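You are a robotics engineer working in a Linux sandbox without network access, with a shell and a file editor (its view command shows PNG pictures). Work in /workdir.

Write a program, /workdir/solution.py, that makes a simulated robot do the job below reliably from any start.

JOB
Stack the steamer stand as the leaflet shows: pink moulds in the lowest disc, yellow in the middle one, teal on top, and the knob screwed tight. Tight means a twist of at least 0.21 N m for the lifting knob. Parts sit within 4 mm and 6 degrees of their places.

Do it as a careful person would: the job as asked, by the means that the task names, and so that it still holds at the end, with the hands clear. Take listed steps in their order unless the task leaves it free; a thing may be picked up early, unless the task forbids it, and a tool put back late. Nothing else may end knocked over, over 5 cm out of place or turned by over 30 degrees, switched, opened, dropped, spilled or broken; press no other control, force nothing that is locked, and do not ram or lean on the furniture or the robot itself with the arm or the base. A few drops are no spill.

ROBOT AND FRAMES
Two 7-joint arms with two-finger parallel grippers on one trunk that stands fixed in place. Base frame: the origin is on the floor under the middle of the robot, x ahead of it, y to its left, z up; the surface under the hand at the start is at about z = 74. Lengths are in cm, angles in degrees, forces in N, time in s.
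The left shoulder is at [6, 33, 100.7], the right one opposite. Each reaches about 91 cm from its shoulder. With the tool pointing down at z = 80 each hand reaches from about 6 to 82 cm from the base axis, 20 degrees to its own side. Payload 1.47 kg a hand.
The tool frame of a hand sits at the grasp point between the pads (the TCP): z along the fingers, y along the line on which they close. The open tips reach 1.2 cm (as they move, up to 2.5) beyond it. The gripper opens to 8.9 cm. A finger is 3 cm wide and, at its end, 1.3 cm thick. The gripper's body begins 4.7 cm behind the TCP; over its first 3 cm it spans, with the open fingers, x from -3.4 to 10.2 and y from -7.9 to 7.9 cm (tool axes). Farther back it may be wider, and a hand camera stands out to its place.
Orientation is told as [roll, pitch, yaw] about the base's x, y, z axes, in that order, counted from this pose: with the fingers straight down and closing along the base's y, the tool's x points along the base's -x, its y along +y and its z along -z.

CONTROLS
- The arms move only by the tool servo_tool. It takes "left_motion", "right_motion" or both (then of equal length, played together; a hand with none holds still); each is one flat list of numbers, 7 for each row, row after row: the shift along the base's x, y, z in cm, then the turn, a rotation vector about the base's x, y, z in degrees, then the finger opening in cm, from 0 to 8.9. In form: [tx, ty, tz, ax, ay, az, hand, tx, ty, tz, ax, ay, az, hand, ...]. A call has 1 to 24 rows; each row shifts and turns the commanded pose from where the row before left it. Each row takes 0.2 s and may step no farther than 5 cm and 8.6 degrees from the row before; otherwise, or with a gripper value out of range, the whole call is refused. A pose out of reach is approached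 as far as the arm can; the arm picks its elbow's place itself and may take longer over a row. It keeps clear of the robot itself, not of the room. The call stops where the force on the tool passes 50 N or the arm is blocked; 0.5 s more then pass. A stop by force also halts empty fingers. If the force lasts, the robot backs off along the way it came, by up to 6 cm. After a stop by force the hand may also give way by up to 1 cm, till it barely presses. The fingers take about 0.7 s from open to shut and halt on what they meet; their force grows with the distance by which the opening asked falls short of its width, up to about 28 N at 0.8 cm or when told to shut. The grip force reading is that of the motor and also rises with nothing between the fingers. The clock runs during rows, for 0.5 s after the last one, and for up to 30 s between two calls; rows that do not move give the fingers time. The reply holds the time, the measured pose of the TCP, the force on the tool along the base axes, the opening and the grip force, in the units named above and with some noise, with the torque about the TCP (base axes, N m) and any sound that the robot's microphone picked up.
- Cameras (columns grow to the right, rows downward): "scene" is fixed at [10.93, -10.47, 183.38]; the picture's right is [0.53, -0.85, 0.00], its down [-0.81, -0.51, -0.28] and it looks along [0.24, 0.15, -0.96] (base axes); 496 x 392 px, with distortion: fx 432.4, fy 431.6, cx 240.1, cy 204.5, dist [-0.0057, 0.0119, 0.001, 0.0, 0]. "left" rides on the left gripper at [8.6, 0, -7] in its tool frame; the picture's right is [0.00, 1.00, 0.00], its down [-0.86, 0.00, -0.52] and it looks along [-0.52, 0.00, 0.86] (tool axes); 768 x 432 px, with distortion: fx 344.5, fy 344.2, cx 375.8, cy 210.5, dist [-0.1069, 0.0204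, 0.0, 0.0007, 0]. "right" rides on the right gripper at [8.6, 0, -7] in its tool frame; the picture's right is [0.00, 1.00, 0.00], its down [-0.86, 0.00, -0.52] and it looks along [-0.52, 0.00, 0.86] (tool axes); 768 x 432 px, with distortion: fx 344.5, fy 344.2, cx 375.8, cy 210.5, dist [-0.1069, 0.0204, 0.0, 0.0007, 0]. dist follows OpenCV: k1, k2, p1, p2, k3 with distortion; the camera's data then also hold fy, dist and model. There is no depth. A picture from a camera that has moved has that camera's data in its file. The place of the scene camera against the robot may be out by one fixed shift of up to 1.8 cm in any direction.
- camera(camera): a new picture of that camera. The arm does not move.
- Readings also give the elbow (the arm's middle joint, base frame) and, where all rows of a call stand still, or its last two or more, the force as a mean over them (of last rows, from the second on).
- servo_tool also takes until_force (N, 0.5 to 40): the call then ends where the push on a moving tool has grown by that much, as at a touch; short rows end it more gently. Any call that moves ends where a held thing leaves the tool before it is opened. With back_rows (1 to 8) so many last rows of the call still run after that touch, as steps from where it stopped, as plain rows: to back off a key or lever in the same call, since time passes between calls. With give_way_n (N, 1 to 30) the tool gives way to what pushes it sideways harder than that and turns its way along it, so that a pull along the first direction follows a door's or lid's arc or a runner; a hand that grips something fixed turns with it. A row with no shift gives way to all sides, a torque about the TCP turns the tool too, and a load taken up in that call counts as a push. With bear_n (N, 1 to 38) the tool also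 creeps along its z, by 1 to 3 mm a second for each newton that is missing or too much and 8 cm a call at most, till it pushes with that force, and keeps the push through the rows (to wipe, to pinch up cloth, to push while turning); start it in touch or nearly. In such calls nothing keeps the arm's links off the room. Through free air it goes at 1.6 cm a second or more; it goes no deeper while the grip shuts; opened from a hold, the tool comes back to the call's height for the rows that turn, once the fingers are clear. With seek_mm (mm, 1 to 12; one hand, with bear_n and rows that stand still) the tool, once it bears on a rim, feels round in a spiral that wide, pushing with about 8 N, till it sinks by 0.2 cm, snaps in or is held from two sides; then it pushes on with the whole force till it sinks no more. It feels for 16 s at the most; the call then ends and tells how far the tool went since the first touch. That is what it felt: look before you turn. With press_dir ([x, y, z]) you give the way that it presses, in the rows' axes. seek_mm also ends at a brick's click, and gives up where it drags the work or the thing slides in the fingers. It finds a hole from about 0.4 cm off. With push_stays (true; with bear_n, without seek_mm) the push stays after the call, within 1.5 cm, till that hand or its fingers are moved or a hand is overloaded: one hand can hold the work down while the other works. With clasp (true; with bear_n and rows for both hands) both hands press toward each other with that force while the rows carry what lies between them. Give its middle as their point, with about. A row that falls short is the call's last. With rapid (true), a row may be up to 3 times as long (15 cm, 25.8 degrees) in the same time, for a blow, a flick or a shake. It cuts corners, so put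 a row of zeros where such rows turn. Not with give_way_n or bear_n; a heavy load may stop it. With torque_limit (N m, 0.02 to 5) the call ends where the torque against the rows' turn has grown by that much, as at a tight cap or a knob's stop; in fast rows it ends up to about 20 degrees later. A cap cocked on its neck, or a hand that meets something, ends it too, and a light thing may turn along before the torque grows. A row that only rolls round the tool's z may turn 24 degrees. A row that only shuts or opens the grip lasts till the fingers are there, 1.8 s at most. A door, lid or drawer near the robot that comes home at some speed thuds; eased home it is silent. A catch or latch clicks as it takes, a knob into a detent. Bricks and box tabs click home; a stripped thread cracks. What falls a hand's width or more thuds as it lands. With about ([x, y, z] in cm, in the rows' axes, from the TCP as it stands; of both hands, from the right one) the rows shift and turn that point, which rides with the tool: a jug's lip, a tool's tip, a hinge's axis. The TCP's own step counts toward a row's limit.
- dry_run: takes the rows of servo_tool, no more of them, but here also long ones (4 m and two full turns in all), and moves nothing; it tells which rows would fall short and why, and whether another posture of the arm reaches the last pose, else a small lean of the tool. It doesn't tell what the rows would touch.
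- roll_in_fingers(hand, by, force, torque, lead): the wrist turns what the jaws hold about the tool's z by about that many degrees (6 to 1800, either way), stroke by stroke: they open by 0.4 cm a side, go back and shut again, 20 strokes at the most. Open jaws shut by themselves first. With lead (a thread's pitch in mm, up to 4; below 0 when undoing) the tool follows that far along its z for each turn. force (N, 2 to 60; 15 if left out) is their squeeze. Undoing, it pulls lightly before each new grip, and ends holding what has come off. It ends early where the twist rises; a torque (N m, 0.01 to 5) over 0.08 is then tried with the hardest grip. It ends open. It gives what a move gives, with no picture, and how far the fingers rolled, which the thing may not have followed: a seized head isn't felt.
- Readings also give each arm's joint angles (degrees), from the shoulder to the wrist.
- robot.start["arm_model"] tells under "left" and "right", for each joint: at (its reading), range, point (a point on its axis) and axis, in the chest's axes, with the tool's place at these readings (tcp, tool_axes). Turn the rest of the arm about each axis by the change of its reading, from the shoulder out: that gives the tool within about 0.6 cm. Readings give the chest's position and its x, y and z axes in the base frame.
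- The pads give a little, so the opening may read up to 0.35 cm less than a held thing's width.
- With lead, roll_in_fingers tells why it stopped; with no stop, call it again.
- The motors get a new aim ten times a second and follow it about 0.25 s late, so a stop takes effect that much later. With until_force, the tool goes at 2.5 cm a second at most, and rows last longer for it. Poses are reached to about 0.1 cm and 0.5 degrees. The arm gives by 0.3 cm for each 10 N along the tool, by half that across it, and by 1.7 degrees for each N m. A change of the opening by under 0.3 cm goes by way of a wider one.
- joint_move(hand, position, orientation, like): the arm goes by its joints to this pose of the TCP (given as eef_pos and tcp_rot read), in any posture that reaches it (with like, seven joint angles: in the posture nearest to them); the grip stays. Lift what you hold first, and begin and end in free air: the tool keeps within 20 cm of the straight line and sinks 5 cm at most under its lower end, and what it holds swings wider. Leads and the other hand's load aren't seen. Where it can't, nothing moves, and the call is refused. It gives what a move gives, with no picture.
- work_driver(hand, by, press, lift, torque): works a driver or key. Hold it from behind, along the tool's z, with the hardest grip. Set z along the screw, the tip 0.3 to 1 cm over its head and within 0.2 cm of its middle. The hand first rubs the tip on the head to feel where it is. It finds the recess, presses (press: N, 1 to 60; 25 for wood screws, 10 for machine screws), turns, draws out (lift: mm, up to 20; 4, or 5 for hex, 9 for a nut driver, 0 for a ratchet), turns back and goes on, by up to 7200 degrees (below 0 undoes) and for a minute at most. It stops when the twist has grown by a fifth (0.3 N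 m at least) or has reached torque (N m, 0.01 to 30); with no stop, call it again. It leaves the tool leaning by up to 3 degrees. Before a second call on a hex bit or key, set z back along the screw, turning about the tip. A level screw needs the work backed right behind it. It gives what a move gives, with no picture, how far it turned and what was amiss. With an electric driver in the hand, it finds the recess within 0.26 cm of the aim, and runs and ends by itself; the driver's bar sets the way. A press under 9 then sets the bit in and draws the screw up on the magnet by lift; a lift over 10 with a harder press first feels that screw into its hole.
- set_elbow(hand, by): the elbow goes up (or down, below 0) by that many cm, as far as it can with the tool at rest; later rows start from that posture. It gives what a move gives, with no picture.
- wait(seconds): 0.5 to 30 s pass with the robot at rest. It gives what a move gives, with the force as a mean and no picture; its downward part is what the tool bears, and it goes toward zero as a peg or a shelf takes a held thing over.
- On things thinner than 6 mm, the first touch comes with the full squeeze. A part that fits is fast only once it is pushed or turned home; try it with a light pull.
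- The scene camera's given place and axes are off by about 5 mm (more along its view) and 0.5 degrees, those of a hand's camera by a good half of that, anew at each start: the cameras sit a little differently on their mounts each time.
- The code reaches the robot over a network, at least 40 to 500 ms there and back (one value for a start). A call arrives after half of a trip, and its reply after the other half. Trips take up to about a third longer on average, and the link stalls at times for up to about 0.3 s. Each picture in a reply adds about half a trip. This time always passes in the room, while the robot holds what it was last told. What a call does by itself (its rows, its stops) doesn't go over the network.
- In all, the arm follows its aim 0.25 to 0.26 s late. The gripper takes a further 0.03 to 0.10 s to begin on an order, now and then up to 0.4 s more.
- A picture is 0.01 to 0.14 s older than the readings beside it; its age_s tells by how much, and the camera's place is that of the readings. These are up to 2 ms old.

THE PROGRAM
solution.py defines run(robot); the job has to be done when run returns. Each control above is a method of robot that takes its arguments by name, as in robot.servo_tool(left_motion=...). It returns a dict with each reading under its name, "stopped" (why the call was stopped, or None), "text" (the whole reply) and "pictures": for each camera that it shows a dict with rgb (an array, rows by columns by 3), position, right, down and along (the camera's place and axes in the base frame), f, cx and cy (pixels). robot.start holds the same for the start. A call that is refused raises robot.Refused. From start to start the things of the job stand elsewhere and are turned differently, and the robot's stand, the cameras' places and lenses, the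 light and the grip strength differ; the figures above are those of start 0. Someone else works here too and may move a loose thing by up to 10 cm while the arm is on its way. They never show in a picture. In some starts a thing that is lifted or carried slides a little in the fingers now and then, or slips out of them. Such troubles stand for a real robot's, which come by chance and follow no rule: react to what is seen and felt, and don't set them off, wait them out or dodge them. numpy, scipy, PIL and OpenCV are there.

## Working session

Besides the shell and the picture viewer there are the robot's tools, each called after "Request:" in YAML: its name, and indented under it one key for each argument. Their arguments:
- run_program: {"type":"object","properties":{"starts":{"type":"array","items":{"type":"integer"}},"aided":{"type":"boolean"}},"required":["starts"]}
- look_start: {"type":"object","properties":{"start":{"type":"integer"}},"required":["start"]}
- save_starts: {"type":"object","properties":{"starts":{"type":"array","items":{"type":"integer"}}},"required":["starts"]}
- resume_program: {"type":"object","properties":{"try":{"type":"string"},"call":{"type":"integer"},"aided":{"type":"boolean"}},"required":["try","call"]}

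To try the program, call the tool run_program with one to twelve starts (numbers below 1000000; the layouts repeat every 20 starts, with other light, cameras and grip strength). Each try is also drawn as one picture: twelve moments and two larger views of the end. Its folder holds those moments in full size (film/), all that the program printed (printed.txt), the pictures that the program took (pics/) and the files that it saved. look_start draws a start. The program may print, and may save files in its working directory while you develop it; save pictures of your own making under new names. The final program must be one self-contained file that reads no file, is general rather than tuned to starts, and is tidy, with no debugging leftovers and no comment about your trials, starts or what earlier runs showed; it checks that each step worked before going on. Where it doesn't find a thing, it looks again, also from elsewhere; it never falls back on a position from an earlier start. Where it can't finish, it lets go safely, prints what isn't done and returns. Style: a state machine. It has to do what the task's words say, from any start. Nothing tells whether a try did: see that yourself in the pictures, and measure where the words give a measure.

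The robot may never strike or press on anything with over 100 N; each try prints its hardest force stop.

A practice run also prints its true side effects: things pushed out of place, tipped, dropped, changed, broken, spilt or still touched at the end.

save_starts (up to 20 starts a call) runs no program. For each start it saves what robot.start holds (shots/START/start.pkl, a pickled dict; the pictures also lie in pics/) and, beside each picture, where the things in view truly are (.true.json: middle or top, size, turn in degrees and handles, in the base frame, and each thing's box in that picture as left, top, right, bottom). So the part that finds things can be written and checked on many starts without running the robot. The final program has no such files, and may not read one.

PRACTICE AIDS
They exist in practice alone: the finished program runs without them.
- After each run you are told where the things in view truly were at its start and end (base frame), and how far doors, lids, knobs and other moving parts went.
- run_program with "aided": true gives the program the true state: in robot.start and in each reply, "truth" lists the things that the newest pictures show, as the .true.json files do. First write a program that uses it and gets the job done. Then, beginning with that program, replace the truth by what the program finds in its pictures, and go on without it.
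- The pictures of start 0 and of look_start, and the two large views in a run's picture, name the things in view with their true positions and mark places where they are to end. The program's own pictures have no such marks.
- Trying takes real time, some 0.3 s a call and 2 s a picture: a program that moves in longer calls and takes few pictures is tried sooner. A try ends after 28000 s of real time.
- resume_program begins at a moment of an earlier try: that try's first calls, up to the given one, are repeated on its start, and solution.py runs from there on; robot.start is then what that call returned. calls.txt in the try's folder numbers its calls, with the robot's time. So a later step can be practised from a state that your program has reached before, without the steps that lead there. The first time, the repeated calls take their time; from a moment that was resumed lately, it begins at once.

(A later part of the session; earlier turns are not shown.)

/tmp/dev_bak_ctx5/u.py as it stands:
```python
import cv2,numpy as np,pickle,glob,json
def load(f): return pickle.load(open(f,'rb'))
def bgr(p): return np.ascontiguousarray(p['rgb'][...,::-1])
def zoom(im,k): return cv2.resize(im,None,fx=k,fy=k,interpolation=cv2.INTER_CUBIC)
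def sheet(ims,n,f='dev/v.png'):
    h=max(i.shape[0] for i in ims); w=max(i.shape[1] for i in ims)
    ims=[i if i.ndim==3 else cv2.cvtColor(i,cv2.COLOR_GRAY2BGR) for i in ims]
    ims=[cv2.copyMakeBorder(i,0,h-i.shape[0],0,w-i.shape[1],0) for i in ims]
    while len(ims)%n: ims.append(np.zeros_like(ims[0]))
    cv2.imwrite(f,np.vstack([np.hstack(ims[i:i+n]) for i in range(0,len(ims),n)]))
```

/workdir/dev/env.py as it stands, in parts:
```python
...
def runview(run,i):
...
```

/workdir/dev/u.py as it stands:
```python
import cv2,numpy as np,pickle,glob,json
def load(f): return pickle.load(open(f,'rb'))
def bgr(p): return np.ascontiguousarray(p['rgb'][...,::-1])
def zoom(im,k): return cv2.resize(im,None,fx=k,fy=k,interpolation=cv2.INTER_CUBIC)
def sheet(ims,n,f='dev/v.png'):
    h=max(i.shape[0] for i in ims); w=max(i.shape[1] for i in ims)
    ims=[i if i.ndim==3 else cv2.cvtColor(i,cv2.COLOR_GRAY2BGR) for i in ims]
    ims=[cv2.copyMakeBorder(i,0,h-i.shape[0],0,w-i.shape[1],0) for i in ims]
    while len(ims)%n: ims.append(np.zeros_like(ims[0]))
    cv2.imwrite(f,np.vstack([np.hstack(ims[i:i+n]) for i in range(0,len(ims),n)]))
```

Request:
run_program:
  starts: [100,101,102,103,104,106,107,114]
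  aided: true

```text
start 100: the program ran to its end; ended at 1356 s after 689 calls; force stops 0; side effects: none; picture: runs/034_start100/film.png
truly, at the start (base frame, cm): steamer stand middle [41.5, 1.6, 81.0], turned -172.0 degrees; pink cake mould middle [32.6, 42.6, 76.0], turned -89.0 degrees; pink cake mould middle [40.9, 34.2, 76.0], turned -89.0 degrees; pink cake mould middle [33.3, -38.1, 76.0], turned -90.0 degrees; pink cake mould middle [41.5, -20.9, 76.0], turned -90.0 degrees; spacer sleeve middle [55.7, 5.7, 75.5], turned 166.0 degrees; steamer disc middle [53.5, 31.6, 75.2], turned -89.0 degrees; yellow cake mould middle [32.9, 25.4, 76.0], turned -89.0 degrees; yellow cake mould middle [40.8, 42.8, 76.0], turned -89.0 degrees; yellow cake mould middle [33.3, -29.5, 76.0], turned -90.0 degrees; yellow cake mould middle [41.5, -38.1, 76.0], turned -90.0 degrees; spacer sleeve middle [34.6, -48.8, 75.5], turned -134.0 degrees; steamer disc middle [54.0, -26.7, 75.2], turned -90.0 degrees; teal cake mould middle [32.2, 33.3, 76.0], turned -162.0 degrees; teal cake mould middle [39.8, 22.5, 76.0], turned 89.0 degrees; teal cake mould middle [33.0, -22.3, 76.0], turned -19.0 degrees
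truly, at the end (base frame, cm): steamer stand middle [41.4, 1.6, 81.0], turned -171.0 degrees; pink cake mould middle [38.3, -2.6, 76.7], turned -139.0 degrees; steamer disc middle [41.5, 1.6, 86.0], turned -82.0 degrees; yellow cake mould middle [36.5, 0.9, 81.3], turned -148.0 degrees; steamer disc middle [41.5, 1.6, 81.4], turned -127.0 degrees; teal cake mould middle [37.5, 4.5, 85.9], turned -171.0 degrees; teal cake mould middle [45.6, -1.6, 85.9], turned 83.0 degrees; teal cake mould middle [38.5, -2.4, 85.9], turned -8.0 degrees; teal cake mould middle [44.6, 5.7, 85.9], turned -97.0 degrees; lifting knob middle [41.4, 1.6, 88.4], turned -179.0 degrees; sleeve tray middle [45.4, 34.3, 74.6], turned -89.0 degrees; knob tray middle [46.0, -29.5, 74.6], turned -90.0 degrees

start 101: the program ran to its end; ended at 1481 s after 693 calls; force stops 0; side effects: none; picture: runs/034_start101/film.png
truly, at the start (base frame, cm): steamer stand middle [54.2, 4.2, 81.0], turned 103.0 degrees; pink cake mould middle [42.6, 44.9, 76.0], turned -90.0 degrees; pink cake mould middle [50.8, 36.3, 76.0], turned -90.0 degrees; pink cake mould middle [46.2, -34.2, 76.0], turned 30.0 degrees; pink cake mould middle [51.5, -15.9, 76.0], turned -90.0 degrees; spacer sleeve middle [68.7, 47.7, 75.9], turned -172.0 degrees; steamer disc middle [63.3, 33.5, 75.2], turned -90.0 degrees; yellow cake mould middle [40.9, 26.2, 76.0], turned 71.0 degrees; yellow cake mould middle [50.8, 44.9, 76.0], turned -90.0 degrees; yellow cake mould middle [43.3, -24.5, 76.0], turned -90.0 degrees; yellow cake mould middle [59.3, -35.0, 76.0], turned 88.0 degrees; spacer sleeve middle [40.5, -42.6, 75.5], turned -23.0 degrees; steamer disc middle [64.0, -21.7, 75.2], turned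 -90.0 degrees; teal cake mould middle [42.6, 36.3, 76.0], turned -90.0 degrees; teal cake mould middle [69.0, 14.8, 75.6], turned 9.0 degrees; teal cake mould middle [43.3, -15.9, 76.0], turned -90.0 degrees
truly, at the end (base frame, cm): steamer stand middle [54.2, 4.2, 81.0], turned 103.0 degrees; pink cake mould middle [58.4, 1.6, 76.7], turned -77.0 degrees; steamer disc middle [54.1, 4.2, 81.4], turned -122.0 degrees; yellow cake mould middle [55.3, -0.8, 81.3], turned 69.0 degrees; yellow cake mould middle [59.2, 5.4, 81.3], turned -92.0 degrees; steamer disc middle [54.2, 4.2, 86.0], turned -76.0 degrees; teal cake mould middle [49.9, 6.8, 85.9], turned -90.0 degrees; teal cake mould middle [58.7, 1.5, 85.9], turned 42.0 degrees; teal cake mould middle [56.9, 8.6, 85.9], turned -91.0 degrees; teal cake mould middle [51.6, 0.0, 85.9], turned -82.0 degrees; sleeve tray middle [55.3, 36.3, 74.6], turned -90.0 degrees; knob tray middle [56.0, -24.5, 74.6], turned -90.0 degrees

start 102: the program ran to its end; ended at 1213 s after 609 calls; force stops 0; side effects: none; picture: runs/034_start102/film.png
truly, at the start (base frame, cm): steamer stand middle [49.9, 2.4, 81.0], turned 33.0 degrees; pink cake mould middle [46.5, 54.7, 75.6], turned 45.0 degrees; pink cake mould middle [49.9, 35.3, 76.0], turned -87.0 degrees; pink cake mould middle [42.5, -35.3, 76.0], turned -91.0 degrees; pink cake mould middle [50.8, -18.2, 76.0], turned -91.0 degrees; spacer sleeve middle [64.9, 55.2, 75.5], turned 66.0 degrees; steamer disc middle [62.6, 33.2, 75.2], turned -87.0 degrees; yellow cake mould middle [42.2, 26.3, 76.0], turned -87.0 degrees; yellow cake mould middle [49.5, 43.9, 76.0], turned -87.0 degrees; yellow cake mould middle [42.6, -26.7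, 76.0], turned -91.0 degrees; yellow cake mould middle [50.7, -35.4, 76.0], turned -91.0 degrees; spacer sleeve middle [81.6, -30.9, 75.5], turned -170.0 degrees; steamer disc middle [63.3, -24.2, 75.2], turned -91.0 degrees; teal cake mould middle [40.4, 34.7, 76.0], turned 122.0 degrees; teal cake mould middle [50.4, 26.7, 76.0], turned -87.0 degrees; teal cake mould middle [42.6, -18.1, 76.0], turned -91.0 degrees
truly, at the end (base frame, cm): steamer stand middle [49.9, 2.4, 81.0], turned 33.0 degrees; steamer disc middle [50.0, 2.4, 81.4], turned -103.0 degrees; yellow cake mould middle [52.7, -2.1, 81.3], turned -115.0 degrees; yellow cake mould middle [45.6, -0.4, 81.3], turned -162.0 degrees; yellow cake mould middle [54.4, 5.2, 81.3], turned -104.0 degrees; yellow cake mould middle [47.2, 6.7, 81.3], turned -59.0 degrees; steamer disc middle [50.0, 2.4, 86.0], turned -57.0 degrees; teal cake mould middle [45.1, 3.4, 85.9], turned 123.0 degrees; teal cake mould middle [55.1, 1.2, 85.9], turned 7.0 degrees; teal cake mould middle [51.0, 7.4, 85.9], turned -86.0 degrees; teal cake mould middle [49.0, -2.5, 85.9], turned -88.0 degrees; lifting knob middle [49.9, 2.4, 88.4], turned 144.0 degrees; sleeve tray middle [54.4, 35.6, 74.6], turned -87.0 degrees; knob tray middle [55.2, -26.9, 74.6], turned -91.0 degrees

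start 103: the program ran to its end; ended at 1253 s after 632 calls; force stops 0; side effects: none; picture: runs/034_start103/film.png
truly, at the start (base frame, cm): steamer stand middle [55.0, 8.5, 81.0], turned 0.0 degrees; pink cake mould middle [42.1, 46.5, 76.0], turned -92.0 degrees; pink cake mould middle [50.0, 37.6, 76.0], turned -92.0 degrees; pink cake mould middle [42.3, -30.0, 76.0], turned -92.0 degrees; pink cake mould middle [50.1, -11.0, 76.0], turned -88.0 degrees; spacer sleeve middle [39.3, 11.8, 75.5], turned 166.0 degrees; steamer disc middle [62.4, 34.4, 75.2], turned -92.0 degrees; yellow cake mould middle [41.5, 29.3, 76.0], turned -92.0 degrees; yellow cake mould middle [50.3, 46.2, 76.0], turned -92.0 degrees; yellow cake mould middle [41.0, -20.1, 76.0], turned 174.0 degrees; yellow cake mould middle [50.7, -28.2, 76.0], turned -88.0 degrees; spacer sleeve middle [74.3, -42.7, 75.5], turned 136.0 degrees; steamer disc middle [62.8, -16.4, 75.2], turned -88.0 degrees; teal cake mould middle [41.8, 37.9, 76.0], turned -92.0 degrees; teal cake mould middle [49.6, 29.0, 76.0], turned -92.0 degrees; teal cake mould middle [40.8, -11.0, 76.0], turned 26.0 degrees
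truly, at the end (base frame, cm): steamer stand middle [54.6, 8.2, 81.0], turned 0.0 degrees; pink cake mould middle [58.3, 11.6, 76.7], turned -65.0 degrees; pink cake mould middle [51.0, 11.8, 76.7], turned -1.0 degrees; steamer disc middle [54.6, 8.2, 81.4], turned -136.0 degrees; yellow cake mould middle [59.7, 8.0, 81.3], turned -48.0 degrees; yellow cake mould middle [54.7, 13.3, 81.3], turned -94.0 degrees; yellow cake mould middle [49.5, 8.2, 81.3], turned 163.0 degrees; yellow cake mould middle [54.4, 3.1, 81.3], turned -90.0 degrees; steamer disc middle [54.6, 8.2, 86.0], turned -91.0 degrees; teal cake mould middle [58.1, 4.4, 85.9], turned -92.0 degrees; teal cake mould middle [51.1, 11.8, 85.9], turned -122.0 degrees; teal cake mould middle [51.0, 4.7, 85.9], turned 30.0 degrees; teal cake mould middle [58.3, 11.7, 85.9], turned -91.0 degrees; lifting knob middle [54.6, 8.2, 88.4], turned 84.0 degrees; sleeve tray middle [54.5, 37.5, 74.6], turned -92.0 degrees; knob tray middle [54.9, -19.4, 74.6], turned -88.0 degrees

start 104: the program ran to its end; ended at 959 s after 467 calls; force stops 0; side effects: st yellow1 on the floor; picture: runs/034_start104/film.png
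truly, at the start (base frame, cm): steamer stand middle [58.9, 11.3, 81.0], turned -126.0 degrees; pink cake mould middle [44.5, 59.3, 75.6], turned 136.0 degrees; pink cake mould middle [50.3, 40.8, 76.0], turned -91.0 degrees; pink cake mould middle [41.7, -26.5, 76.0], turned -88.0 degrees; pink cake mould middle [49.4, -9.1, 76.0], turned -88.0 degrees; spacer sleeve middle [59.6, 60.3, 75.5], turned 110.0 degrees; steamer disc middle [62.7, 37.8, 75.2], turned -91.0 degrees; yellow cake mould middle [42.0, 32.4, 76.0], turned -91.0 degrees; yellow cake mould middle [50.4, 49.4, 76.0], turned -91.0 degrees; yellow cake mould middle [41.5, -17.9, 76.0], turned -88.0 degrees; yellow cake mould middle [49.9, -26.3, 76.0], turned -88.0 degrees; spacer sleeve middle [62.9, -37.4, 75.5], turned 47.0 degrees; steamer disc middle [62.1, -14.5, 75.2], turned -88.0 degrees; teal cake mould middle [41.2, 40.0, 76.0], turned 117.0 degrees; teal cake mould middle [50.2, 32.2, 76.0], turned -91.0 degrees; teal cake mould middle [41.2, -9.3, 76.0], turned -88.0 degrees
truly, at the end (base frame, cm): steamer stand middle [58.9, 11.3, 81.0], turned -126.0 degrees; pink cake mould middle [58.0, 16.4, 76.7], turned 144.0 degrees; pink cake mould middle [63.8, 12.1, 76.7], turned -36.0 degrees; pink cake mould middle [53.7, 10.4, 76.7], turned -8.0 degrees; steamer disc middle [58.9, 11.3, 81.4], turned -81.0 degrees; yellow cake mould middle [11.1, 47.8, 1.6], turned -165.0 degrees; yellow cake mould middle [61.8, 15.4, 81.3], turned -99.0 degrees; yellow cake mould middle [54.8, 14.3, 81.3], turned -80.0 degrees; yellow cake mould middle [55.9, 7.1, 81.3], turned -94.0 degrees; spacer sleeve middle [62.9, -37.4, 75.5], turned 47.0 degrees; steamer disc middle [62.1, -14.5, 75.2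], turned -88.0 degrees; teal cake mould middle [41.2, 40.0, 76.0], turned 117.0 degrees; teal cake mould middle [50.2, 32.2, 76.0], turned -91.0 degrees; teal cake mould middle [40.0, -9.5, 76.0], turned -95.0 degrees; teal cake mould middle [49.7, -17.7, 76.0], turned -88.0 degrees; lifting knob middle [81.5, -20.7, 75.6], turned -120.0 degrees

start 106: the program ran to its end; ended at 1068 s after 517 calls; force stops 0; side effects: none; picture: runs/034_start106/film.png
truly, at the start (base frame, cm): steamer stand middle [53.0, -2.2, 81.0], turned -115.0 degrees; pink cake mould middle [45.7, 35.0, 76.0], turned -124.0 degrees; pink cake mould middle [55.9, 25.6, 76.0], turned -88.0 degrees; pink cake mould middle [45.9, -39.9, 76.0], turned -164.0 degrees; pink cake mould middle [55.7, -23.3, 76.0], turned -89.0 degrees; spacer sleeve middle [71.8, 46.2, 75.5], turned -127.0 degrees; steamer disc middle [68.5, 24.9, 75.2], turned 2.0 degrees; yellow cake mould middle [47.9, 16.8, 76.0], turned -88.0 degrees; yellow cake mould middle [55.6, 34.2, 76.0], turned -88.0 degrees; yellow cake mould middle [46.2, -31.4, 76.0], turned -15.0 degrees; yellow cake mould middle [57.4, -43.6, 76.0], turned 17.0 degrees; spacer sleeve middle [89.2, -30.7, 75.5], turned 96.0 degrees; steamer disc middle [68.4, -28.9, 75.2], turned -89.0 degrees; teal cake mould middle [47.7, 25.4, 76.0], turned -88.0 degrees; teal cake mould middle [56.1, 17.0, 76.0], turned -88.0 degrees; teal cake mould middle [47.5, -23.5, 76.0], turned -89.0 degrees
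truly, at the end (base frame, cm): steamer stand middle [53.0, -2.2, 81.0], turned -115.0 degrees; pink cake mould middle [48.2, -4.0, 76.7], turned 166.0 degrees; pink cake mould middle [51.3, 2.6, 76.7], turned -145.0 degrees; pink cake mould middle [54.8, -7.1, 76.7], turned -114.0 degrees; steamer disc middle [53.0, -2.2, 81.4], turned 22.0 degrees; yellow cake mould middle [57.9, -4.3, 81.3], turned -69.0 degrees; yellow cake mould middle [51.1, -7.0, 81.3], turned -112.0 degrees; yellow cake mould middle [48.3, -0.1, 81.3], turned 37.0 degrees; yellow cake mould middle [55.1, 2.5, 81.3], turned 22.0 degrees; steamer disc middle [53.1, -2.2, 86.0], turned -116.0 degrees; teal cake mould middle [51.4, 2.4, 85.9], turned -84.0 degrees; teal cake mould middle [54.8, -7.1, 85.9], turned -130.0 degrees; teal cake mould middle [58.0, -0.6, 85.9], turned -86.0 degrees; teal cake mould middle [48.4, -3.9, 85.9], turned 24.0 degrees; lifting knob middle [53.0, -2.2, 88.4], turned 91.0 degrees; knob tray middle [60.4, -31.8, 74.6], turned -89.0 degrees

start 107: the program ran to its end; ended at 1200 s after 601 calls; force stops 0; side effects: none; picture: runs/034_start107/film.png
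truly, at the start (base frame, cm): steamer stand middle [48.2, -3.1, 81.0], turned -105.0 degrees; pink cake mould middle [43.1, 44.8, 75.6], turned -43.0 degrees; pink cake mould middle [46.5, 26.5, 76.0], turned -90.0 degrees; pink cake mould middle [38.3, -43.1, 76.0], turned -90.0 degrees; pink cake mould middle [46.5, -25.9, 76.0], turned -90.0 degrees; spacer sleeve middle [63.9, 7.0, 75.5], turned 151.0 degrees; steamer disc middle [59.0, 23.7, 75.2], turned -90.0 degrees; yellow cake mould middle [38.3, 17.9, 76.0], turned -90.0 degrees; yellow cake mould middle [46.5, 35.1, 76.0], turned -90.0 degrees; yellow cake mould middle [38.3, -34.5, 76.0], turned -90.0 degrees; yellow cake mould middle [59.7, -45.0, 76.0], turned 121.0 degrees; spacer sleeve middle [62.1, -52.9, 75.5], turned 9.0 degrees; steamer disc middle [59.0, -31.7, 75.2], turned -90.0 degrees; teal cake mould middle [38.3, 26.5, 76.0], turned -90.0 degrees; teal cake mould middle [46.5, 17.9, 76.0], turned -90.0 degrees; teal cake mould middle [38.3, -25.9, 76.0], turned -90.0 degrees
truly, at the end (base frame, cm): steamer stand middle [48.1, -3.3, 81.0], turned -105.0 degrees; pink cake mould middle [43.7, -5.8, 76.7], turned -105.0 degrees; pink cake mould middle [50.8, -7.8, 76.7], turned -107.0 degrees; pink cake mould middle [45.6, 1.0, 76.7], turned -45.0 degrees; pink cake mould middle [52.4, -0.8, 76.7], turned -105.0 degrees; steamer disc middle [48.2, -3.3, 86.0], turned -104.0 degrees; yellow cake mould middle [43.2, -2.1, 81.3], turned -59.0 degrees; yellow cake mould middle [46.9, -8.3, 81.3], turned -14.0 degrees; yellow cake mould middle [49.5, 1.7, 81.3], turned -59.0 degrees; yellow cake mould middle [53.2, -4.6, 81.3], turned 118.0 degrees; steamer disc middle [48.1, -3.3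, 81.4], turned -59.0 degrees; teal cake mould middle [45.7, 1.1, 85.9], turned -90.0 degrees; teal cake mould middle [50.9, -7.7, 85.9], turned -74.0 degrees; teal cake mould middle [52.7, -0.6, 85.9], turned -89.0 degrees; lifting knob middle [48.1, -3.3, 88.4], turned 71.0 degrees; knob tray middle [51.0, -34.5, 74.6], turned -90.0 degrees

start 114: the program ran to its end; ended at 1558 s after 722 calls; force stops 0; side effects: none; picture: runs/034_start114/film.png
truly, at the start (base frame, cm): steamer stand middle [41.7, 3.8, 81.0], turned 109.0 degrees; pink cake mould middle [33.3, 45.1, 76.0], turned -90.0 degrees; pink cake mould middle [41.5, 36.5, 76.0], turned -90.0 degrees; pink cake mould middle [31.6, -32.7, 76.0], turned -144.0 degrees; pink cake mould middle [41.5, -15.9, 76.0], turned -90.0 degrees; spacer sleeve middle [40.2, 56.7, 75.5], turned -37.0 degrees; steamer disc middle [54.0, 33.7, 75.2], turned -90.0 degrees; yellow cake mould middle [33.3, 27.9, 76.0], turned -90.0 degrees; yellow cake mould middle [41.5, 45.1, 76.0], turned -90.0 degrees; yellow cake mould middle [33.3, -24.5, 76.0], turned -90.0 degrees; yellow cake mould middle [49.4, -40.5, 75.6], turned -106.0 degrees; spacer sleeve middle [35.0, -43.9, 75.5], turned -125.0 degrees; steamer disc middle [54.0, -21.7, 75.2], turned -90.0 degrees; teal cake mould middle [33.3, 36.5, 76.0], turned -90.0 degrees; teal cake mould middle [53.5, 18.6, 75.6], turned -3.0 degrees; teal cake mould middle [34.3, -16.9, 76.0], turned 179.0 degrees
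truly, at the end (base frame, cm): steamer stand middle [41.7, 3.7, 81.0], turned 110.0 degrees; pink cake mould middle [39.5, -1.0, 76.7], turned -159.0 degrees; steamer disc middle [41.7, 3.7, 86.0], turned -72.0 degrees; yellow cake mould middle [43.4, -1.3, 81.3], turned -87.0 degrees; yellow cake mould middle [36.9, 2.1, 81.3], turned -178.0 degrees; steamer disc middle [41.7, 3.7, 81.4], turned -116.0 degrees; teal cake mould middle [39.4, -1.0, 85.9], turned -132.0 degrees; teal cake mould middle [46.4, 1.4, 85.9], turned -3.0 degrees; teal cake mould middle [37.2, 5.8, 85.9], turned -178.0 degrees; teal cake mould middle [44.1, 8.3, 85.9], turned -86.0 degrees; lifting knob middle [41.7, 3.7, 88.4], turned -127.0 degrees; sleeve tray middle [46.0, 36.5, 74.6], turned -90.0 degrees; knob tray middle [46.3, -24.4, 74.6], turned -89.0 degrees
```

```bash
cd /workdir; cat dev/dig.py; cat dev/show.sh; N=16 python3 dev/dig.py 034 | cut -c1-170
```

```text
import sys,re,glob,numpy as np
for pat in sys.argv[1:]:
  for d in sorted(glob.glob('runs/'+pat+'*')):
    L=open(d+'/log.txt' if __import__('os').path.exists(d+'/log.txt') else d+'/printed.txt').read().split('\n'); t='0'; st=''; out=[]; n=0; hq=[];sq=[];mis=[];el=0; kind=''
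    for l in L:
        m=re.match(r'\[(\d+)\] (\w+)',l)
        if m:
            t,st=m.groups()
            if st in('SEARCH','LOST','GIVE_UP','SET_DOWN') or (st=='FIND_STAND' and n): out.append(f'{t} {st}')
            continue
        if l.startswith('Placed'): n+=1
        elif l.startswith('   errand'):
            kind=l.split()[2]; lean=int(re.search(r'lean (\S+)',l)[1]); c=float(re.search(r'cost (\S+)',l)[1])
            if c>9 or abs(lean)>10: out.append(f'{t}'+l[9:60]+' c%.0f'%c)
        elif l.startswith('   held'):
            q=float(l.split()[2]); hq.append(q); dd=np.array(re.search(r' d \[(.*?)\]',l)[1].split(),float); sw=float(l.split()[-1])
            if np.linalg.norm(dd)>0.35 or abs(sw)>2 or q<0.55: out.append(f'{t} {st} {kind} slid {dd} {sw} q{q}')
        elif l.startswith('   stack'):
            q=float(re.search(r' q (\S+)',l)[1]); sq.append(q)
            if 'False' in l or q<0.55: out.append(f'{t} {st} {kind}'+l[2:110])
        elif l.startswith('   part') and st=='CHECK': mis.append(float(re.search(r'misturn (\S+)',l)[1]))
        elif l.startswith('   elbow'): el+=1
        elif l.startswith('   !'):
            if st=='FEEL_WAY' and 'first touch' in l: out.append(f'{t} seek {kind} '+l.split('first touch:')[1][:24])
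            elif 'as much as was asked' not in l or st not in('SEAT','THREAD','SET_DOWN') or 'sound' in l: out.append(f'{t} {st} {kind} '+re.sub(r'\s+',' ',l)[:330])
        elif l.startswith('   roll'): out.append('roll '+' '.join(re.findall(r'eef_pos: (\[.*?\])',l)+re.findall(r'rolled: (\S+)',l)+re.findall(r'stopped: (.*)',l)))
        elif l.startswith(('   travel','   unwind')): out.append(f'{t} {st} '+re.sub(r'\s+',' ',l))
        elif l and not l.startswith('   '): out.append(f'{t} {l[:110]}')
    print('==',d[5:],'placed',n,'t',t,'heldq %.2f stackq %.2f'%(min(hq or [0]),min(sq or [0])),'misturn',max(map(abs,mis or [0])),'elbow',el)
    lim=int(__import__('os').environ.get('N',14))
    for o in (out if len(out)<=lim else out[:lim-3]+['...']+out[-3:]): print('  ',o)
show () { f=$(ls runs/$1*/log.txt runs/$1*/printed.txt 2>/dev/null | head -1); awk -v a=$2 -v b=$3 '/^\[[0-9]+\]/{t=substr($1,2)+0} t>=a&&t<=b' $f | grep -v "^   pic" | sed 's/  */ /g; s/ j \[.*the force on the tool changed.*/ TOUCH/' | cut -c1-${4:-150}; }
== 034_start100 placed 16 t 1352 heldq 0.58 stackq 0.50 misturn 0.9 elbow 3
   71 GRASP pink  ! right [ 33.7 -36.99 93.9 0. -9.8 -135. ] -> [ 33.7 -37.03 93.9 -0.08 -10. -135.04] F [ 0. -0.3 0. ] o 6.12 j [ 24. -34. -23. 149. -20. 72. -32.] heard
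   71 DROP pink [ 33.7  -37.03]
   87 LOST
   87 The pink part has slipped out; looking for it.
   138 GRASP pink  ! left [ 41.07 33.09 93.86 0. -10. 134.8 ] -> [ 41. 33.15 93.9 -0. -10. 134.96] F [ 0.6 -0.2 -1.1] o 6.07 j [ 79. -40. -64. 134. -40. 81. -9.] heard: t
   138 DROP pink [41.   33.15]
   154 LOST
   154 The pink part has slipped out; looking for it.
   202 GRASP pink  ! left [ 32.99 42.41 79.75 0. -10.1 150. ] -> [ 32.74 42.43 78.54 0.12 -10.24 150.12] F [ 0.2 -0.7 1.5] o 6.79 j [ 33. -16. -51. 158. -29. 43. -23.] st
   202 No good grip on the pink part; trying again.
   211 The pink part is not as it was seen; looking for it again.
   221 GRASP pink  ! left [ 34.74 33.84 93.89 0.1 -9.8 240. ] -> [ 34.76 33.83 93.9 -0.04 -9.8 239.96] F [ 0.2 -0.2 -0.3] o 6.1 j [ 16. -33. -21. 149. -3. 67. 60.] heard:
   221 DROP pink [34.76 33.83]
   ...
   roll [41.44, 1.59, 90.98] 1060.0
   roll [41.45, 1.53, 90.83] 890.0
   roll [41.48, 1.65, 90.85] 208.0 the twist at the wrist rose to the torque asked for
== 034_start101 placed 16 t 1477 heldq 0.60 stackq 0.53 misturn 0.9 elbow 4
   96 AIM pink slid [ 0.05  0.01 -0.36] 0.0 q0.6
   121 GRASP pink  ! right [ 46.33 -33.83 79.71 0.5 -10. -105.2 ] -> [ 46.31 -33.96 78.55 -0.04 -10. -105.08] F [ 0.4 -0.3 -0.6] o 6.75 j [ 38. 9. -35. 140. -8. 36. -65.]
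   121 No good grip on the pink part; trying again.
   132 The pink part is not as it was seen; looking for it again.
   154 CARRY pink  ! right [ 50.71 -29.77 93.98 0.3 -10.1 -73.8 ] -> [ 49.57 7.1 93.9 -0. -10. -31.71] F [-0.6 1.2 0. ] o 4.55 j [ 43. -4. -34. 126. -15. 56. -89.] heard:
   154 CARRY  travel failed right [ 50.71 -29.77 93.98 0.3 -10.1 -73.8 ] [ 49.57 7.1 93.9 -0. -10. -31.71]
   157 LOST
   157 The pink part has slipped out; looking for it.
   220 CARRY  unwind left [ 160. -30. -128. 94. -14. 67. 92.] -> [ 21. 8. 6. 101. 10. 72. 82.] [ 50.7 6.95 100.37 0.1 -9.9 238.2 ] 6 s
   256 GRASP pink  ! left [ 51. 33.74 93.89 0.1 -9.9 135. ] -> [ 50.95 33.68 93.9 -0.04 -9.96 134.96] F [ 0.7 0.4 -0.5] o 6.07 j [ -3. 4. 5. 116. -8. 68. -39.] heard: thu
   256 DROP pink [50.95 33.68]
   274 LOST
   274 The pink part has slipped out; looking for it.
   ...
   roll [54.22, 4.2, 91.15] 1070.0
   roll [54.13, 4.18, 90.87] 900.0
   roll [54.19, 4.17, 90.74] 198.0 the twist at the wrist rose to the torque asked for
== 034_start102 placed 16 t 1210 heldq 0.61 stackq 0.56 misturn 1.0 elbow 2
   72 GRASP pink  ! right [ 43.87 -28.93 93.96 0.1 -10.1 -135. ] -> [ 43.82 -28.83 93.9 0.08 -10.04 -134.92] F [0.8 0. 1.1] o 6.06 j [ 124. 19. -119. 130. 11. 68. -48.] h
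   72 DROP pink [ 43.82 -28.83]
   89 LOST
   89 The pink part has slipped out; looking for it.
   113 CARRY  unwind left [ 173. -45. -120. 76. -33. 87. 39.] -> [27. 9. 6. 99. 2. 82. 20.] [ 45.5 5.75 100.38 -0.2 -10.1 167.1 ] 5 s
   143 APPROACH  unwind right [ 147. -13. -124. 130. -30. 43. -90.] -> [ 27. 9. -9. 102. -8. 66. -113.] [ 58. -18.62 100.4 -0.2 -9.9 -45.1 ] 6 s
   204 GRASP pink  ! right [ 43.56 -32.51 94.02 -0.2 -10.1 -225.1 ] -> [ 43.54 -32.29 93.9 -0.36 -9.84 -225.28] F [ 0.5 -0.7 0.7] o 6.04 j [ 14. -11. -16. 132. 4. 66. 41.
   204 DROP pink [ 43.54 -32.29]
   221 LOST
   221 The pink part has slipped out; looking for it.
   562 right sleeve [ 81.34 -31.12  74.16] lean 20 cost 4 c4
   572 GRASP sleeve  ! right [ 80.75 -30.91 94.11 -0.2 19.9 -165.1 ] -> [ 80.66 -30.67 93.9 -0.2 20.56 -165.04] F [0.4 0.7 1. ] o 4.1 j [ 12. 47. -21. 61. 24. 56. -26.] h
   572 DROP sleeve [ 80.66 -30.67]
   ...
   roll [49.93, 2.44, 91.08] 1060.0
   roll [49.92, 2.36, 90.89] 900.0
   roll [49.95, 2.4, 90.92] 208.0 the twist at the wrist rose to the torque asked for
== 034_start103 placed 16 t 1249 heldq 0.57 stackq 0.61 misturn 1.2 elbow 5
   74 GRASP pink  ! right [ 50.08 -7.99 94.05 -0.1 -10.2 -45. ] -> [ 50.13 -8.1 93.9 -0. -10.32 -44.84] F [ 0.2 -0.1 0.4] o 6.07 j [ 66. 8. -34. 114. -6. 57. -99.] heard:
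   74 DROP pink [50.13 -8.1 ]
   90 LOST
   90 The pink part has slipped out; looking for it.
   94 APPROACH  unwind left [ 144. -13. -145. 123. -18. 54. -34.] -> [ 4. 9. -10. 100. -6. 78. -49.] [ 54.84 40.23 100.4 0.1 -9.9 134.9 ] 6 s
   197 GRASP pink  ! left [ 42.51 46.04 93.9 0.2 -10.2 225.1 ] -> [ 42.5 45.92 93.9 0.36 -9.88 224.88] F [-0.5 -0.5 -0.5] o 6.09 j [ -8. -7. -13. 128. 3. 68. 22.] heard: 
   197 DROP pink [42.5  45.92]
   212 LOST
   212 The pink part has slipped out; looking for it.
   248 right pink [ 43.39 -15.21  78.08] lean -20 cost 42 c43
   248 The pink part is not as it was seen; looking for it again.
   261 SEARCH
   277 SEARCH
   ...
   roll [54.64, 8.23, 90.92] 1070.0
   roll [54.51, 8.13, 90.66] 900.0
   roll [54.62, 8.15, 90.59] 197.0 the twist at the wrist rose to the torque asked for
== 034_start104 placed 9 t 954 heldq 0.61 stackq 0.65 misturn 0.2 elbow 4
   77 GRASP pink  ! left [ 44.81 58.49 93.92 0. -9.9 284.6 ] -> [ 44.79 58.45 93.9 0. -10. 284.88] F [ 0. -0.7 -0.9] o 6.05 j [ 91. -6. -126. 117. 5. 63. 66.] heard: thud
   77 DROP pink [44.79 58.45]
   94 LOST
   94 The pink part has slipped out; looking for it.
   113 CARRY  unwind left [ 139. -24. -118. 107. -15. 57. 125.] -> [ 14. 9. 4. 102. 9. 65. 114.] [ 56.39 13.13 100.4 0.3 -10. 279.1 ] 5 s
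   152 GRASP pink  ! right [ 42.16 -26.85 79.57 -0.2 -10.2 -224.9 ] -> [ 41.84 -26.66 78.56 -0.04 -10.2 -225.04] F [0.2 0.7 0.9] o 6.79 j [ 75. 10. -68. 143. 26. 42. 31.]
   152 No good grip on the pink part; trying again.
   167 GRASP pink  ! right [ 52.36 -4.84 93.78 0. -9.8 -224.9 ] -> [ 52.56 -4.91 93.9 -0.2 -9.96 -225.04] F [-0.5 0.9 -0.6] o 6.08 j [ 73. 27. -55. 98. 32. 73. 54.] heard
   167 DROP pink [52.56 -4.91]
   184 LOST
   184 The pink part has slipped out; looking for it.
   210 AIM pink slid [ 0.05 -0.09  0.54] 0.0 q0.8
   272 APPROACH  unwind right [ 147. 15. -125. 149. 4. 38. -103.] -> [ 28. 9. -13. 102. -8. 67. -102.] [ 58.12 -22.36 100.4 0.1 -10.2 -59.9 ] 6 s
   ...
   942 SEARCH
   954 GIVE_UP
   954 Not done: stopped at the yellow part.
== 034_start106 placed 16 t 1065 heldq 0.56 stackq 0.54 misturn 1.5 elbow 4
   174 CARRY  unwind left [ 175. -54. -115. 66. -38. 89. 71.] -> [ 26. 8. 7. 100. 7. 78. 51.] [ 45.7 3.49 100.37 0. -10.2 199.6 ] 5 s
   249 GRASP sleeve  ! left [ 71.7 45.56 93.85 0.1 0. 150. ] -> [ 71.69 45.55 93.9 0.24 0.12 149.92] F [ 0.5 0.1 -0.7] o 4.09 j [ -8. 44. -6. 58. 4. 78. -43.] heard: thud
   249 DROP sleeve [71.69 45.55]
   266 LOST
   266 The sleeve part has slipped out; looking for it.
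   327 GRASP disc  ! left [ 66.59 21.6 93.87 -0.1 0.1 150.1 ] -> [ 66.62 21.64 93.9 0.12 -0.12 149.84] F [-0.7 -0.3 -0.1] o 4.16 j [ 10. 30. 0. 81. -0. 69. -19.] heard: t
   327 DROP disc [66.62 21.64]
   344 LOST
   344 The disc part has slipped out; looking for it.
   384 seek disc  [-0.17, -0.01, -5.64] |
   384 FEEL_WAY disc slid [-0.06  0.   -0.  ] 3.8 q0.79
   550 SEAT yellow stack True [53.13 -2.17] [19.85 66.2 ] q 0.54 sh 0.55 dz 0.03 tilt 0.2
   566 right sleeve [ 89.05 -30.73  74.19] lean 50 cost 8 c8
   ...
   roll [52.95, -2.3, 91.34] 1090.0
   roll [53.06, -2.19, 91.06] 880.0
   roll [53.02, -2.25, 91.04] 208.0 the twist at the wrist rose to the torque asked for
== 034_start107 placed 16 t 1197 heldq 0.62 stackq 0.55 misturn 0.3 elbow 3
   90 SEAT pink slid [ 0.04 -0.   -0.55] -0.0 q0.66
   120 GRASP pink  ! left [ 43.19 42.89 93.94 0. -10.2 105.1 ] -> [ 43.25 42.8 93.9 0.08 -10.2 105.16] F [ 1. 0.2 -0.4] o 6.1 j [ 134. 17. -145. 137. -1. 58. -87.] heard:
   120 DROP pink [43.25 42.8 ]
   137 LOST
   137 The pink part has slipped out; looking for it.
   187 GRASP pink  ! left [ 47.07 21.98 93.83 0. -9.9 134.8 ] -> [ 47.18 22.09 93.9 -0.08 -9.88 134.96] F [-0.1 0.5 -0.3] o 6.1 j [ 50. 0. -33. 120. -5. 68. -26.] heard: 
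   187 DROP pink [47.18 22.09]
   203 LOST
   203 The pink part has slipped out; looking for it.
   265 AIM pink slid [ 0.01 -0.   -0.71] 0.0 q0.63
   383 GRASP yellow  ! right [ 59.66 -44.08 93.85 -0.1 0. -105. ] -> [ 59.38 -44.27 93.9 0.08 -0.04 -105. ] F [ 0.5 -0.2 -0.2] o 6.08 j [ 35. 25. -55. 100. 22. 66. -102.]
   383 DROP yellow [ 59.38 -44.27]
   399 LOST
   ...
   roll [48.17, -3.28, 91.24] 1050.0
   roll [48.1, -3.18, 91.09] 900.0
   roll [48.11, -3.26, 91.09] 234.0 the twist at the wrist rose to the torque asked for
== 034_start114 placed 16 t 1553 heldq 0.54 stackq 0.59 misturn 2.2 elbow 6
   219 GRASP pink  ! right [ 31.76 -31.72 93.91 0. -9.8 -89.9 ] -> [ 31.72 -31.76 93.9 0.08 -9.88 -89.88] F [-0.7 -0.6 -0.2] o 6.06 j [ 33. -44. -20. 156. -24. 72. -62.] 
   219 DROP pink [ 31.72 -31.76]
   237 LOST
   237 The pink part has slipped out; looking for it.
   244 GRASP pink  ! right [ 31.76 -32.26 79.71 0.3 -10.3 -89.9 ] -> [ 31.75 -32.54 78.44 -0.04 -10.04 -90.12] F [-0.9 -0.2 2.6] o 6.79 j [ 30. -22. -26. 169. -34. 37. -5
   244 No good grip on the pink part; trying again.
   388 seek disc  [-0.38, -0.28, -1.74] |
   416 GRASP yellow  ! right [ 48.18 -33.62 93.86 -0.2 -0.1 -90.1 ] -> [ 48.13 -33.6 93.9 -0.12 -0.12 -89.88] F [-0.8 0. -0.5] o 6.07 j [ 14. -7. -14. 130. -2. 58. -89.] 
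   416 DROP yellow [ 48.13 -33.6 ]
   434 LOST
   434 The yellow part has slipped out; looking for it.
   524 The yellow part is not as it was seen; looking for it again.
   588 GRASP yellow  ! right [ 37.61 -25.46 93.91 0.1 10. -135. ] -> [ 37.55 -25.62 93.9 -0.12 10.12 -135. ] F [-0.1 0.3 -0.6] o 6.06 j [ 22. -35. -11. 155. -1. 51. -32.]
   ...
   roll [41.76, 3.75, 91.19] 1060.0
   roll [41.58, 3.67, 90.8] 900.0
   roll [41.74, 3.82, 90.76] 223.0 the twist at the wrist rose to the torque asked for
```

```bash
cd /workdir; source dev/show.sh; show 034_start101 100 152 170; echo; show 034_start114 237 275 170; echo; show 034_start104 140 165 170; cat dev/env.py
```

```text
[108] RELEASE
[113] CHECK
Placed: pink.
 stack True [54.18 4.25] [58.29] q 0.82 sh 1.00 dz 0.02 tilt 0.4
 part pink [58.54 1.61 75.1 ] tilt 0.4 q 0.82 misturn 0.0 open 6.75 0.1
[113] PLAN
 errand right pink [ 46.25 -34.2 74.22] lean -10 cost 4.3 hole 1 [49.84 6.93 75.1 ] w -76 cpu 0.4
[113] APPROACH
[121] GRASP
 ! right [ 46.33 -33.83 79.71 0.5 -10. -105.2 ] -> [ 46.31 -33.96 78.55 -0.04 -10. -105.08] F [ 0.4 -0.3 -0.6] o 6.75 TOUCH
 glide False [15, 71, 428] [3, 35, 202] [9, 16, 126]
No good grip on the pink part; trying again.
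 part pink [ 46.17 -34.25 74.36] tilt 0.0 q 0.86 misturn 0.0 open 6.76 0.1
[132] PLAN
 errand right pink [ 46.17 -34.25 74.36] lean -10 cost 3.7 hole 1 [49.84 6.93 75.1 ] w -106 cpu 0.3
[132] APPROACH
The pink part is not as it was seen; looking for it again.
[137] PLAN
 errand right pink [ 50.92 -31.16 74.36] lean -10 cost 3.8 hole 1 [49.84 6.93 75.1 ] w -102 cpu 0.2
[137] APPROACH
[142] GRASP
 glide True [-28, 77, 422] [-4, 40, 209] [-1, 6, -3]
 part pink [ 50.9 -31.19 74.37] tilt 0.0 q 0.87 misturn 0.0 open 5.11 13.9

[237] CARRY
[237] LOST
The pink part has slipped out; looking for it.
[241] PLAN
 errand right pink [ 31.79 -32.8 74.27] lean -10 cost 3.5 hole 1 [37.18 5.96 75.1 ] w -89 cpu 0.0
[241] APPROACH
[244] GRASP
 ! right [ 31.76 -32.26 79.71 0.3 -10.3 -89.9 ] -> [ 31.75 -32.54 78.44 -0.04 -10.04 -90.12] F [-0.9 -0.2 2.6] o 6.79 TOUCH
 glide False [-5, 75, 428] [-5, 41, 215] [2, 27, 124]
No good grip on the pink part; trying again.
 part pink [ 31.74 -32.8 74.38] tilt 0.0 q 0.83 misturn 0.0 open 6.79 0.0
[256] PLAN
 errand right pink [ 31.74 -32.8 74.38] lean -10 cost 3.7 hole 1 [37.18 5.96 75.1 ] w -59 cpu 0.0
[256] APPROACH
[260] GRASP
 glide True [56, 49, 418] [28, 26, 208] [2, 2, 3]
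 part pink [ 31.69 -32.77 74.38] tilt 0.0 q 0.84 misturn 0.0 open 5.25 19.8
[272] CARRY

[141] CHECK
Placed: pink.
 stack True [58.79 11.28] [9.12] q 0.80 sh 1.00 dz -0.00 tilt 0.1
 part pink [57.99 16.34 75.1 ] tilt 0.7 q 0.85 misturn 0.0 open 6.78 0.0
[141] PLAN
 errand right pink [ 41.72 -26.53 74.29] lean -10 cost 4.7 hole 3 [59.59 6.24 75.1 ] w 55 cpu 0.4
[141] APPROACH
 elbow right [ 11.74 -51.18 123.85] -> [ 9.91 -37.63 129.83] [ 76. -10. -71. 141. -2. 48. 52.]
[152] GRASP
 ! right [ 42.16 -26.85 79.57 -0.2 -10.2 -224.9 ] -> [ 41.84 -26.66 78.56 -0.04 -10.2 -225.04] F [0.2 0.7 0.9] o 6.79 TOUCH
 glide False [55, -54, 428] [33, -31, 206] [28, -19, 106]
No good grip on the pink part; trying again.
 part pink [ 41.69 -26.47 74.42] tilt 0.0 q 0.86 misturn 0.0 open 6.79 0.1
[162] PLAN
 errand right pink [49.43 -8.83 74.33] lean -10 cost 4.2 hole 3 [59.59 6.24 75.1 ] w 74 cpu 0.6
[162] APPROACH
import os,sys
from u import *
for f in ['head','geom','vision','find','motion','plan','task']:
    if os.path.exists(f'/workdir/dev/{f}.py'): exec(compile(open(f'/workdir/dev/{f}.py').read(),f+'.py','exec'))
np.set_printoptions(precision=2,suppress=True,linewidth=170)
_C=pose_at([8.6,0,-7],np.array([[0,1,0],[-0.8564,0,-0.5162],[-0.5162,0,0.8564]]).T)
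def mk(p,opening=8.9,mount=np.zeros(6)):
    if isinstance(p,str): p=load(p)
    cam=pose_at(p['position'],np.array([p['right'],p['down'],p['along']]).T)
    return View(p,p.get('tool',cam@np.linalg.inv(_C)),p.get('opening',opening),p.get('mount',mount))
def draw(v,shape,pose,im=None,k=1,col=(0,255,0),blockers=()):
    if im is None: im=zoom(v.rgb[...,::-1].copy(),k)
    for q in outline(v,shape,pose,blockers).pixels:
        cv2.circle(im,tuple((((q+.5)*k-.5)*8).round().astype(int)),6,col,-1,shift=3)
    return im
def crop(v,shape,pose,size=300,blockers=(),gam=0.8):
    px=outline(v,shape,pose,blockers).pixels
    if len(px)<3: return np.zeros((size,size,3),np.uint8)
    c=(px.max(0)+px.min(0))/2; h=(px.max(0)-px.min(0)).max()*0.65; k=size/(2*h)
    M=np.array([[k,0,size/2-k*c[0]],[0,k,size/2-k*c[1]]])
    im=cv2.warpAffine(v.rgb[...,::-1].copy(),M,(size,size),flags=cv2.INTER_CUBIC); im=(255*(im/255.)**gam).astype(np.uint8)
    for q in px: cv2.circle(im,tuple(((q*k+M[:,2])*8).round().astype(int)),7,(255,0,0),-1,shift=3)
    return np.ascontiguousarray(im[::-1,::-1])
def runview(run,i):
    d=glob.glob(f'/workdir/runs/{run}*')[0]; M=load(d+'/meta.pkl')[i]
    fs=sorted([f for f in glob.glob(d+'/pics/*.png') if not os.path.basename(f).startswith('000_')],key=lambda f:int(os.path.basename(f).split('_')[0]))
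    want=(M['tool']@_C)[:3,3]
    i=min(range(i,min(i+3,len(fs))),key=lambda k:round(np.linalg.norm(want-json.load(open(fs[k][:-4]+'.json'))['position'])/1.5))
    j=json.load(open(fs[i][:-4]+'.json')); j['rgb']=cv2.imread(fs[i])[...,::-1].copy()
    v=View(j,M['tool'],M['opening'],M['mount']); v.meta=M; v.file=fs[i]
    if M['stack']: v.stack=Stack(np.eye(4)); v.stack.__dict__.update(M['stack'])
    return v
def mkjob(f):
    m=load(f); s0=load('/workdir/shots/0/start.pkl')
    class R: start=s0; Refused=KeyError
    j=Job(R()); j.uncalibrated=[]; j.begun=True; j.parts=[Part(*p) for p in m['parts']]; j.flats=m['flats']; j.leaflet=m['leaflet']
    j.stack=Stack(np.eye(4)); j.stack.__dict__.update(m['stack'])
    for a,x,mo in zip(j.arms,m['aims'],m['mounts']): a.aim=x; a.mount=mo
    return j
```

```bash
cd /workdir; for s in 100 101 102 103 104 106 107 114; do echo $s drops $(grep -c ^DROP runs/034_start$s/log.txt) nogrip $(grep -c "^No good" runs/034_start$s/log.txt) notas $(grep -c "not as it was" runs/034_start$s/log.txt) search $(grep -c "SEARCH" runs/034_start$s/log.txt) setdown $(grep -c "SET_DOWN" runs/034_start$s/log.txt) lifting $(grep -c "lifting it" runs/034_start$s/log.txt) notsit $(grep -c "does not sit" runs/034_start$s/log.txt) left $(grep -c "left its hole" runs/034_start$s/log.txt); done; grep -n "^DROP" runs/034_start104/log.txt
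```

```text
100 drops 9 nogrip 1 notas 2 search 5 setdown 2 lifting 0 notsit 0 left 0
101 drops 9 nogrip 1 notas 3 search 0 setdown 3 lifting 0 notsit 0 left 0
102 drops 6 nogrip 0 notas 0 search 0 setdown 2 lifting 0 notsit 0 left 0
103 drops 5 nogrip 1 notas 3 search 5 setdown 3 lifting 0 notsit 0 left 0
104 drops 6 nogrip 1 notas 2 search 42 setdown 0 lifting 0 notsit 0 left 0
106 drops 3 nogrip 0 notas 0 search 0 setdown 0 lifting 0 notsit 0 left 0
107 drops 7 nogrip 1 notas 2 search 1 setdown 1 lifting 0 notsit 0 left 0
114 drops 9 nogrip 1 notas 2 search 0 setdown 4 lifting 2 notsit 0 left 0
34:DROP pink [44.79 58.45]
82:DROP pink [52.56 -4.91]
144:DROP pink [ 42.49 -23.23]
181:DROP sleeve [59.49 55.77]
259:DROP yellow [50.4  49.24]
321:DROP yellow [43.35 30.66]
```

```bash
cd /workdir; grep -c "No good" runs/030_*/log.txt runs/032_*/log.txt | tr '\n' ' '; awk '/^\[237\]/,/^\[272\]/' runs/034_start114/log.txt | grep -E "pic|^\[" | tr '\n' ' '; echo; awk '/^\[141\]/,/^\[167\]/' runs/034_start104/log.txt | grep -E "pic|^\[" | tr '\n' ' '; echo;  awk '/^\[113\]/,/^\[142\]/' runs/034_start101/log.txt | grep -E "pic|^\[" | tr '\n' ' '; cat dev/u.py
```

```text
runs/030_start62/log.txt:0 runs/030_start64/log.txt:0 runs/030_start65/log.txt:0 runs/030_start67/log.txt:1 runs/030_start68/log.txt:0 runs/030_start69/log.txt:1 runs/030_start70/log.txt:0 runs/030_start71/log.txt:0 runs/030_start76/log.txt:0 runs/030_start77/log.txt:0 runs/030_start78/log.txt:1 runs/030_start82/log.txt:1 runs/032_start64/log.txt:0 runs/032_start83/log.txt:0 runs/032_start85/log.txt:1 runs/032_start86/log.txt:0 runs/032_start88/log.txt:2 runs/032_start91/log.txt:1 runs/032_start94/log.txt:0 runs/032_start99/log.txt:1 [237] CARRY [237] LOST    pic 26 [241] PLAN [241] APPROACH    pic 27 [244] GRASP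 [256] PLAN [256] APPROACH    pic 28 [260] GRASP [272] CARRY 
[141] CHECK    pic 18 [141] PLAN [141] APPROACH    pic 19 [152] GRASP [162] PLAN [162] APPROACH    pic 20 [167] GRASP 
[113] CHECK    pic 16 [113] PLAN [113] APPROACH    pic 17 [121] GRASP [132] PLAN [132] APPROACH    pic 18 [137] PLAN [137] APPROACH    pic 19 [142] GRASP import cv2,numpy as np,pickle,glob,json
def load(f): return pickle.load(open(f,'rb'))
def bgr(p): return np.ascontiguousarray(p['rgb'][...,::-1])
def zoom(im,k): return cv2.resize(im,None,fx=k,fy=k,interpolation=cv2.INTER_CUBIC)
def sheet(ims,n,f='dev/v.png'):
    h=max(i.shape[0] for i in ims); w=max(i.shape[1] for i in ims)
    ims=[i if i.ndim==3 else cv2.cvtColor(i,cv2.COLOR_GRAY2BGR) for i in ims]
    ims=[cv2.copyMakeBorder(i,0,h-i.shape[0],0,w-i.shape[1],0) for i in ims]
    while len(ims)%n: ims.append(np.zeros_like(ims[0]))
    cv2.imwrite(f,np.vstack([np.hstack(ims[i:i+n]) for i in range(0,len(ims),n)]))
```

```bash
cd /workdir/dev; cat > t21.py <<'E'
from env import *
ims=[]
for run,ids in (('034_start114',(27,28)),('034_start104',(19,20)),('034_start101',(17,18))):
    for i in ids:
        v=runview(run,i); ims.append(np.ascontiguousarray(v.rgb[::-1,::-1,::-1]))
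sheet(ims,2,'v.png')
E
python3 t21.py
```

```text
(no output)
```

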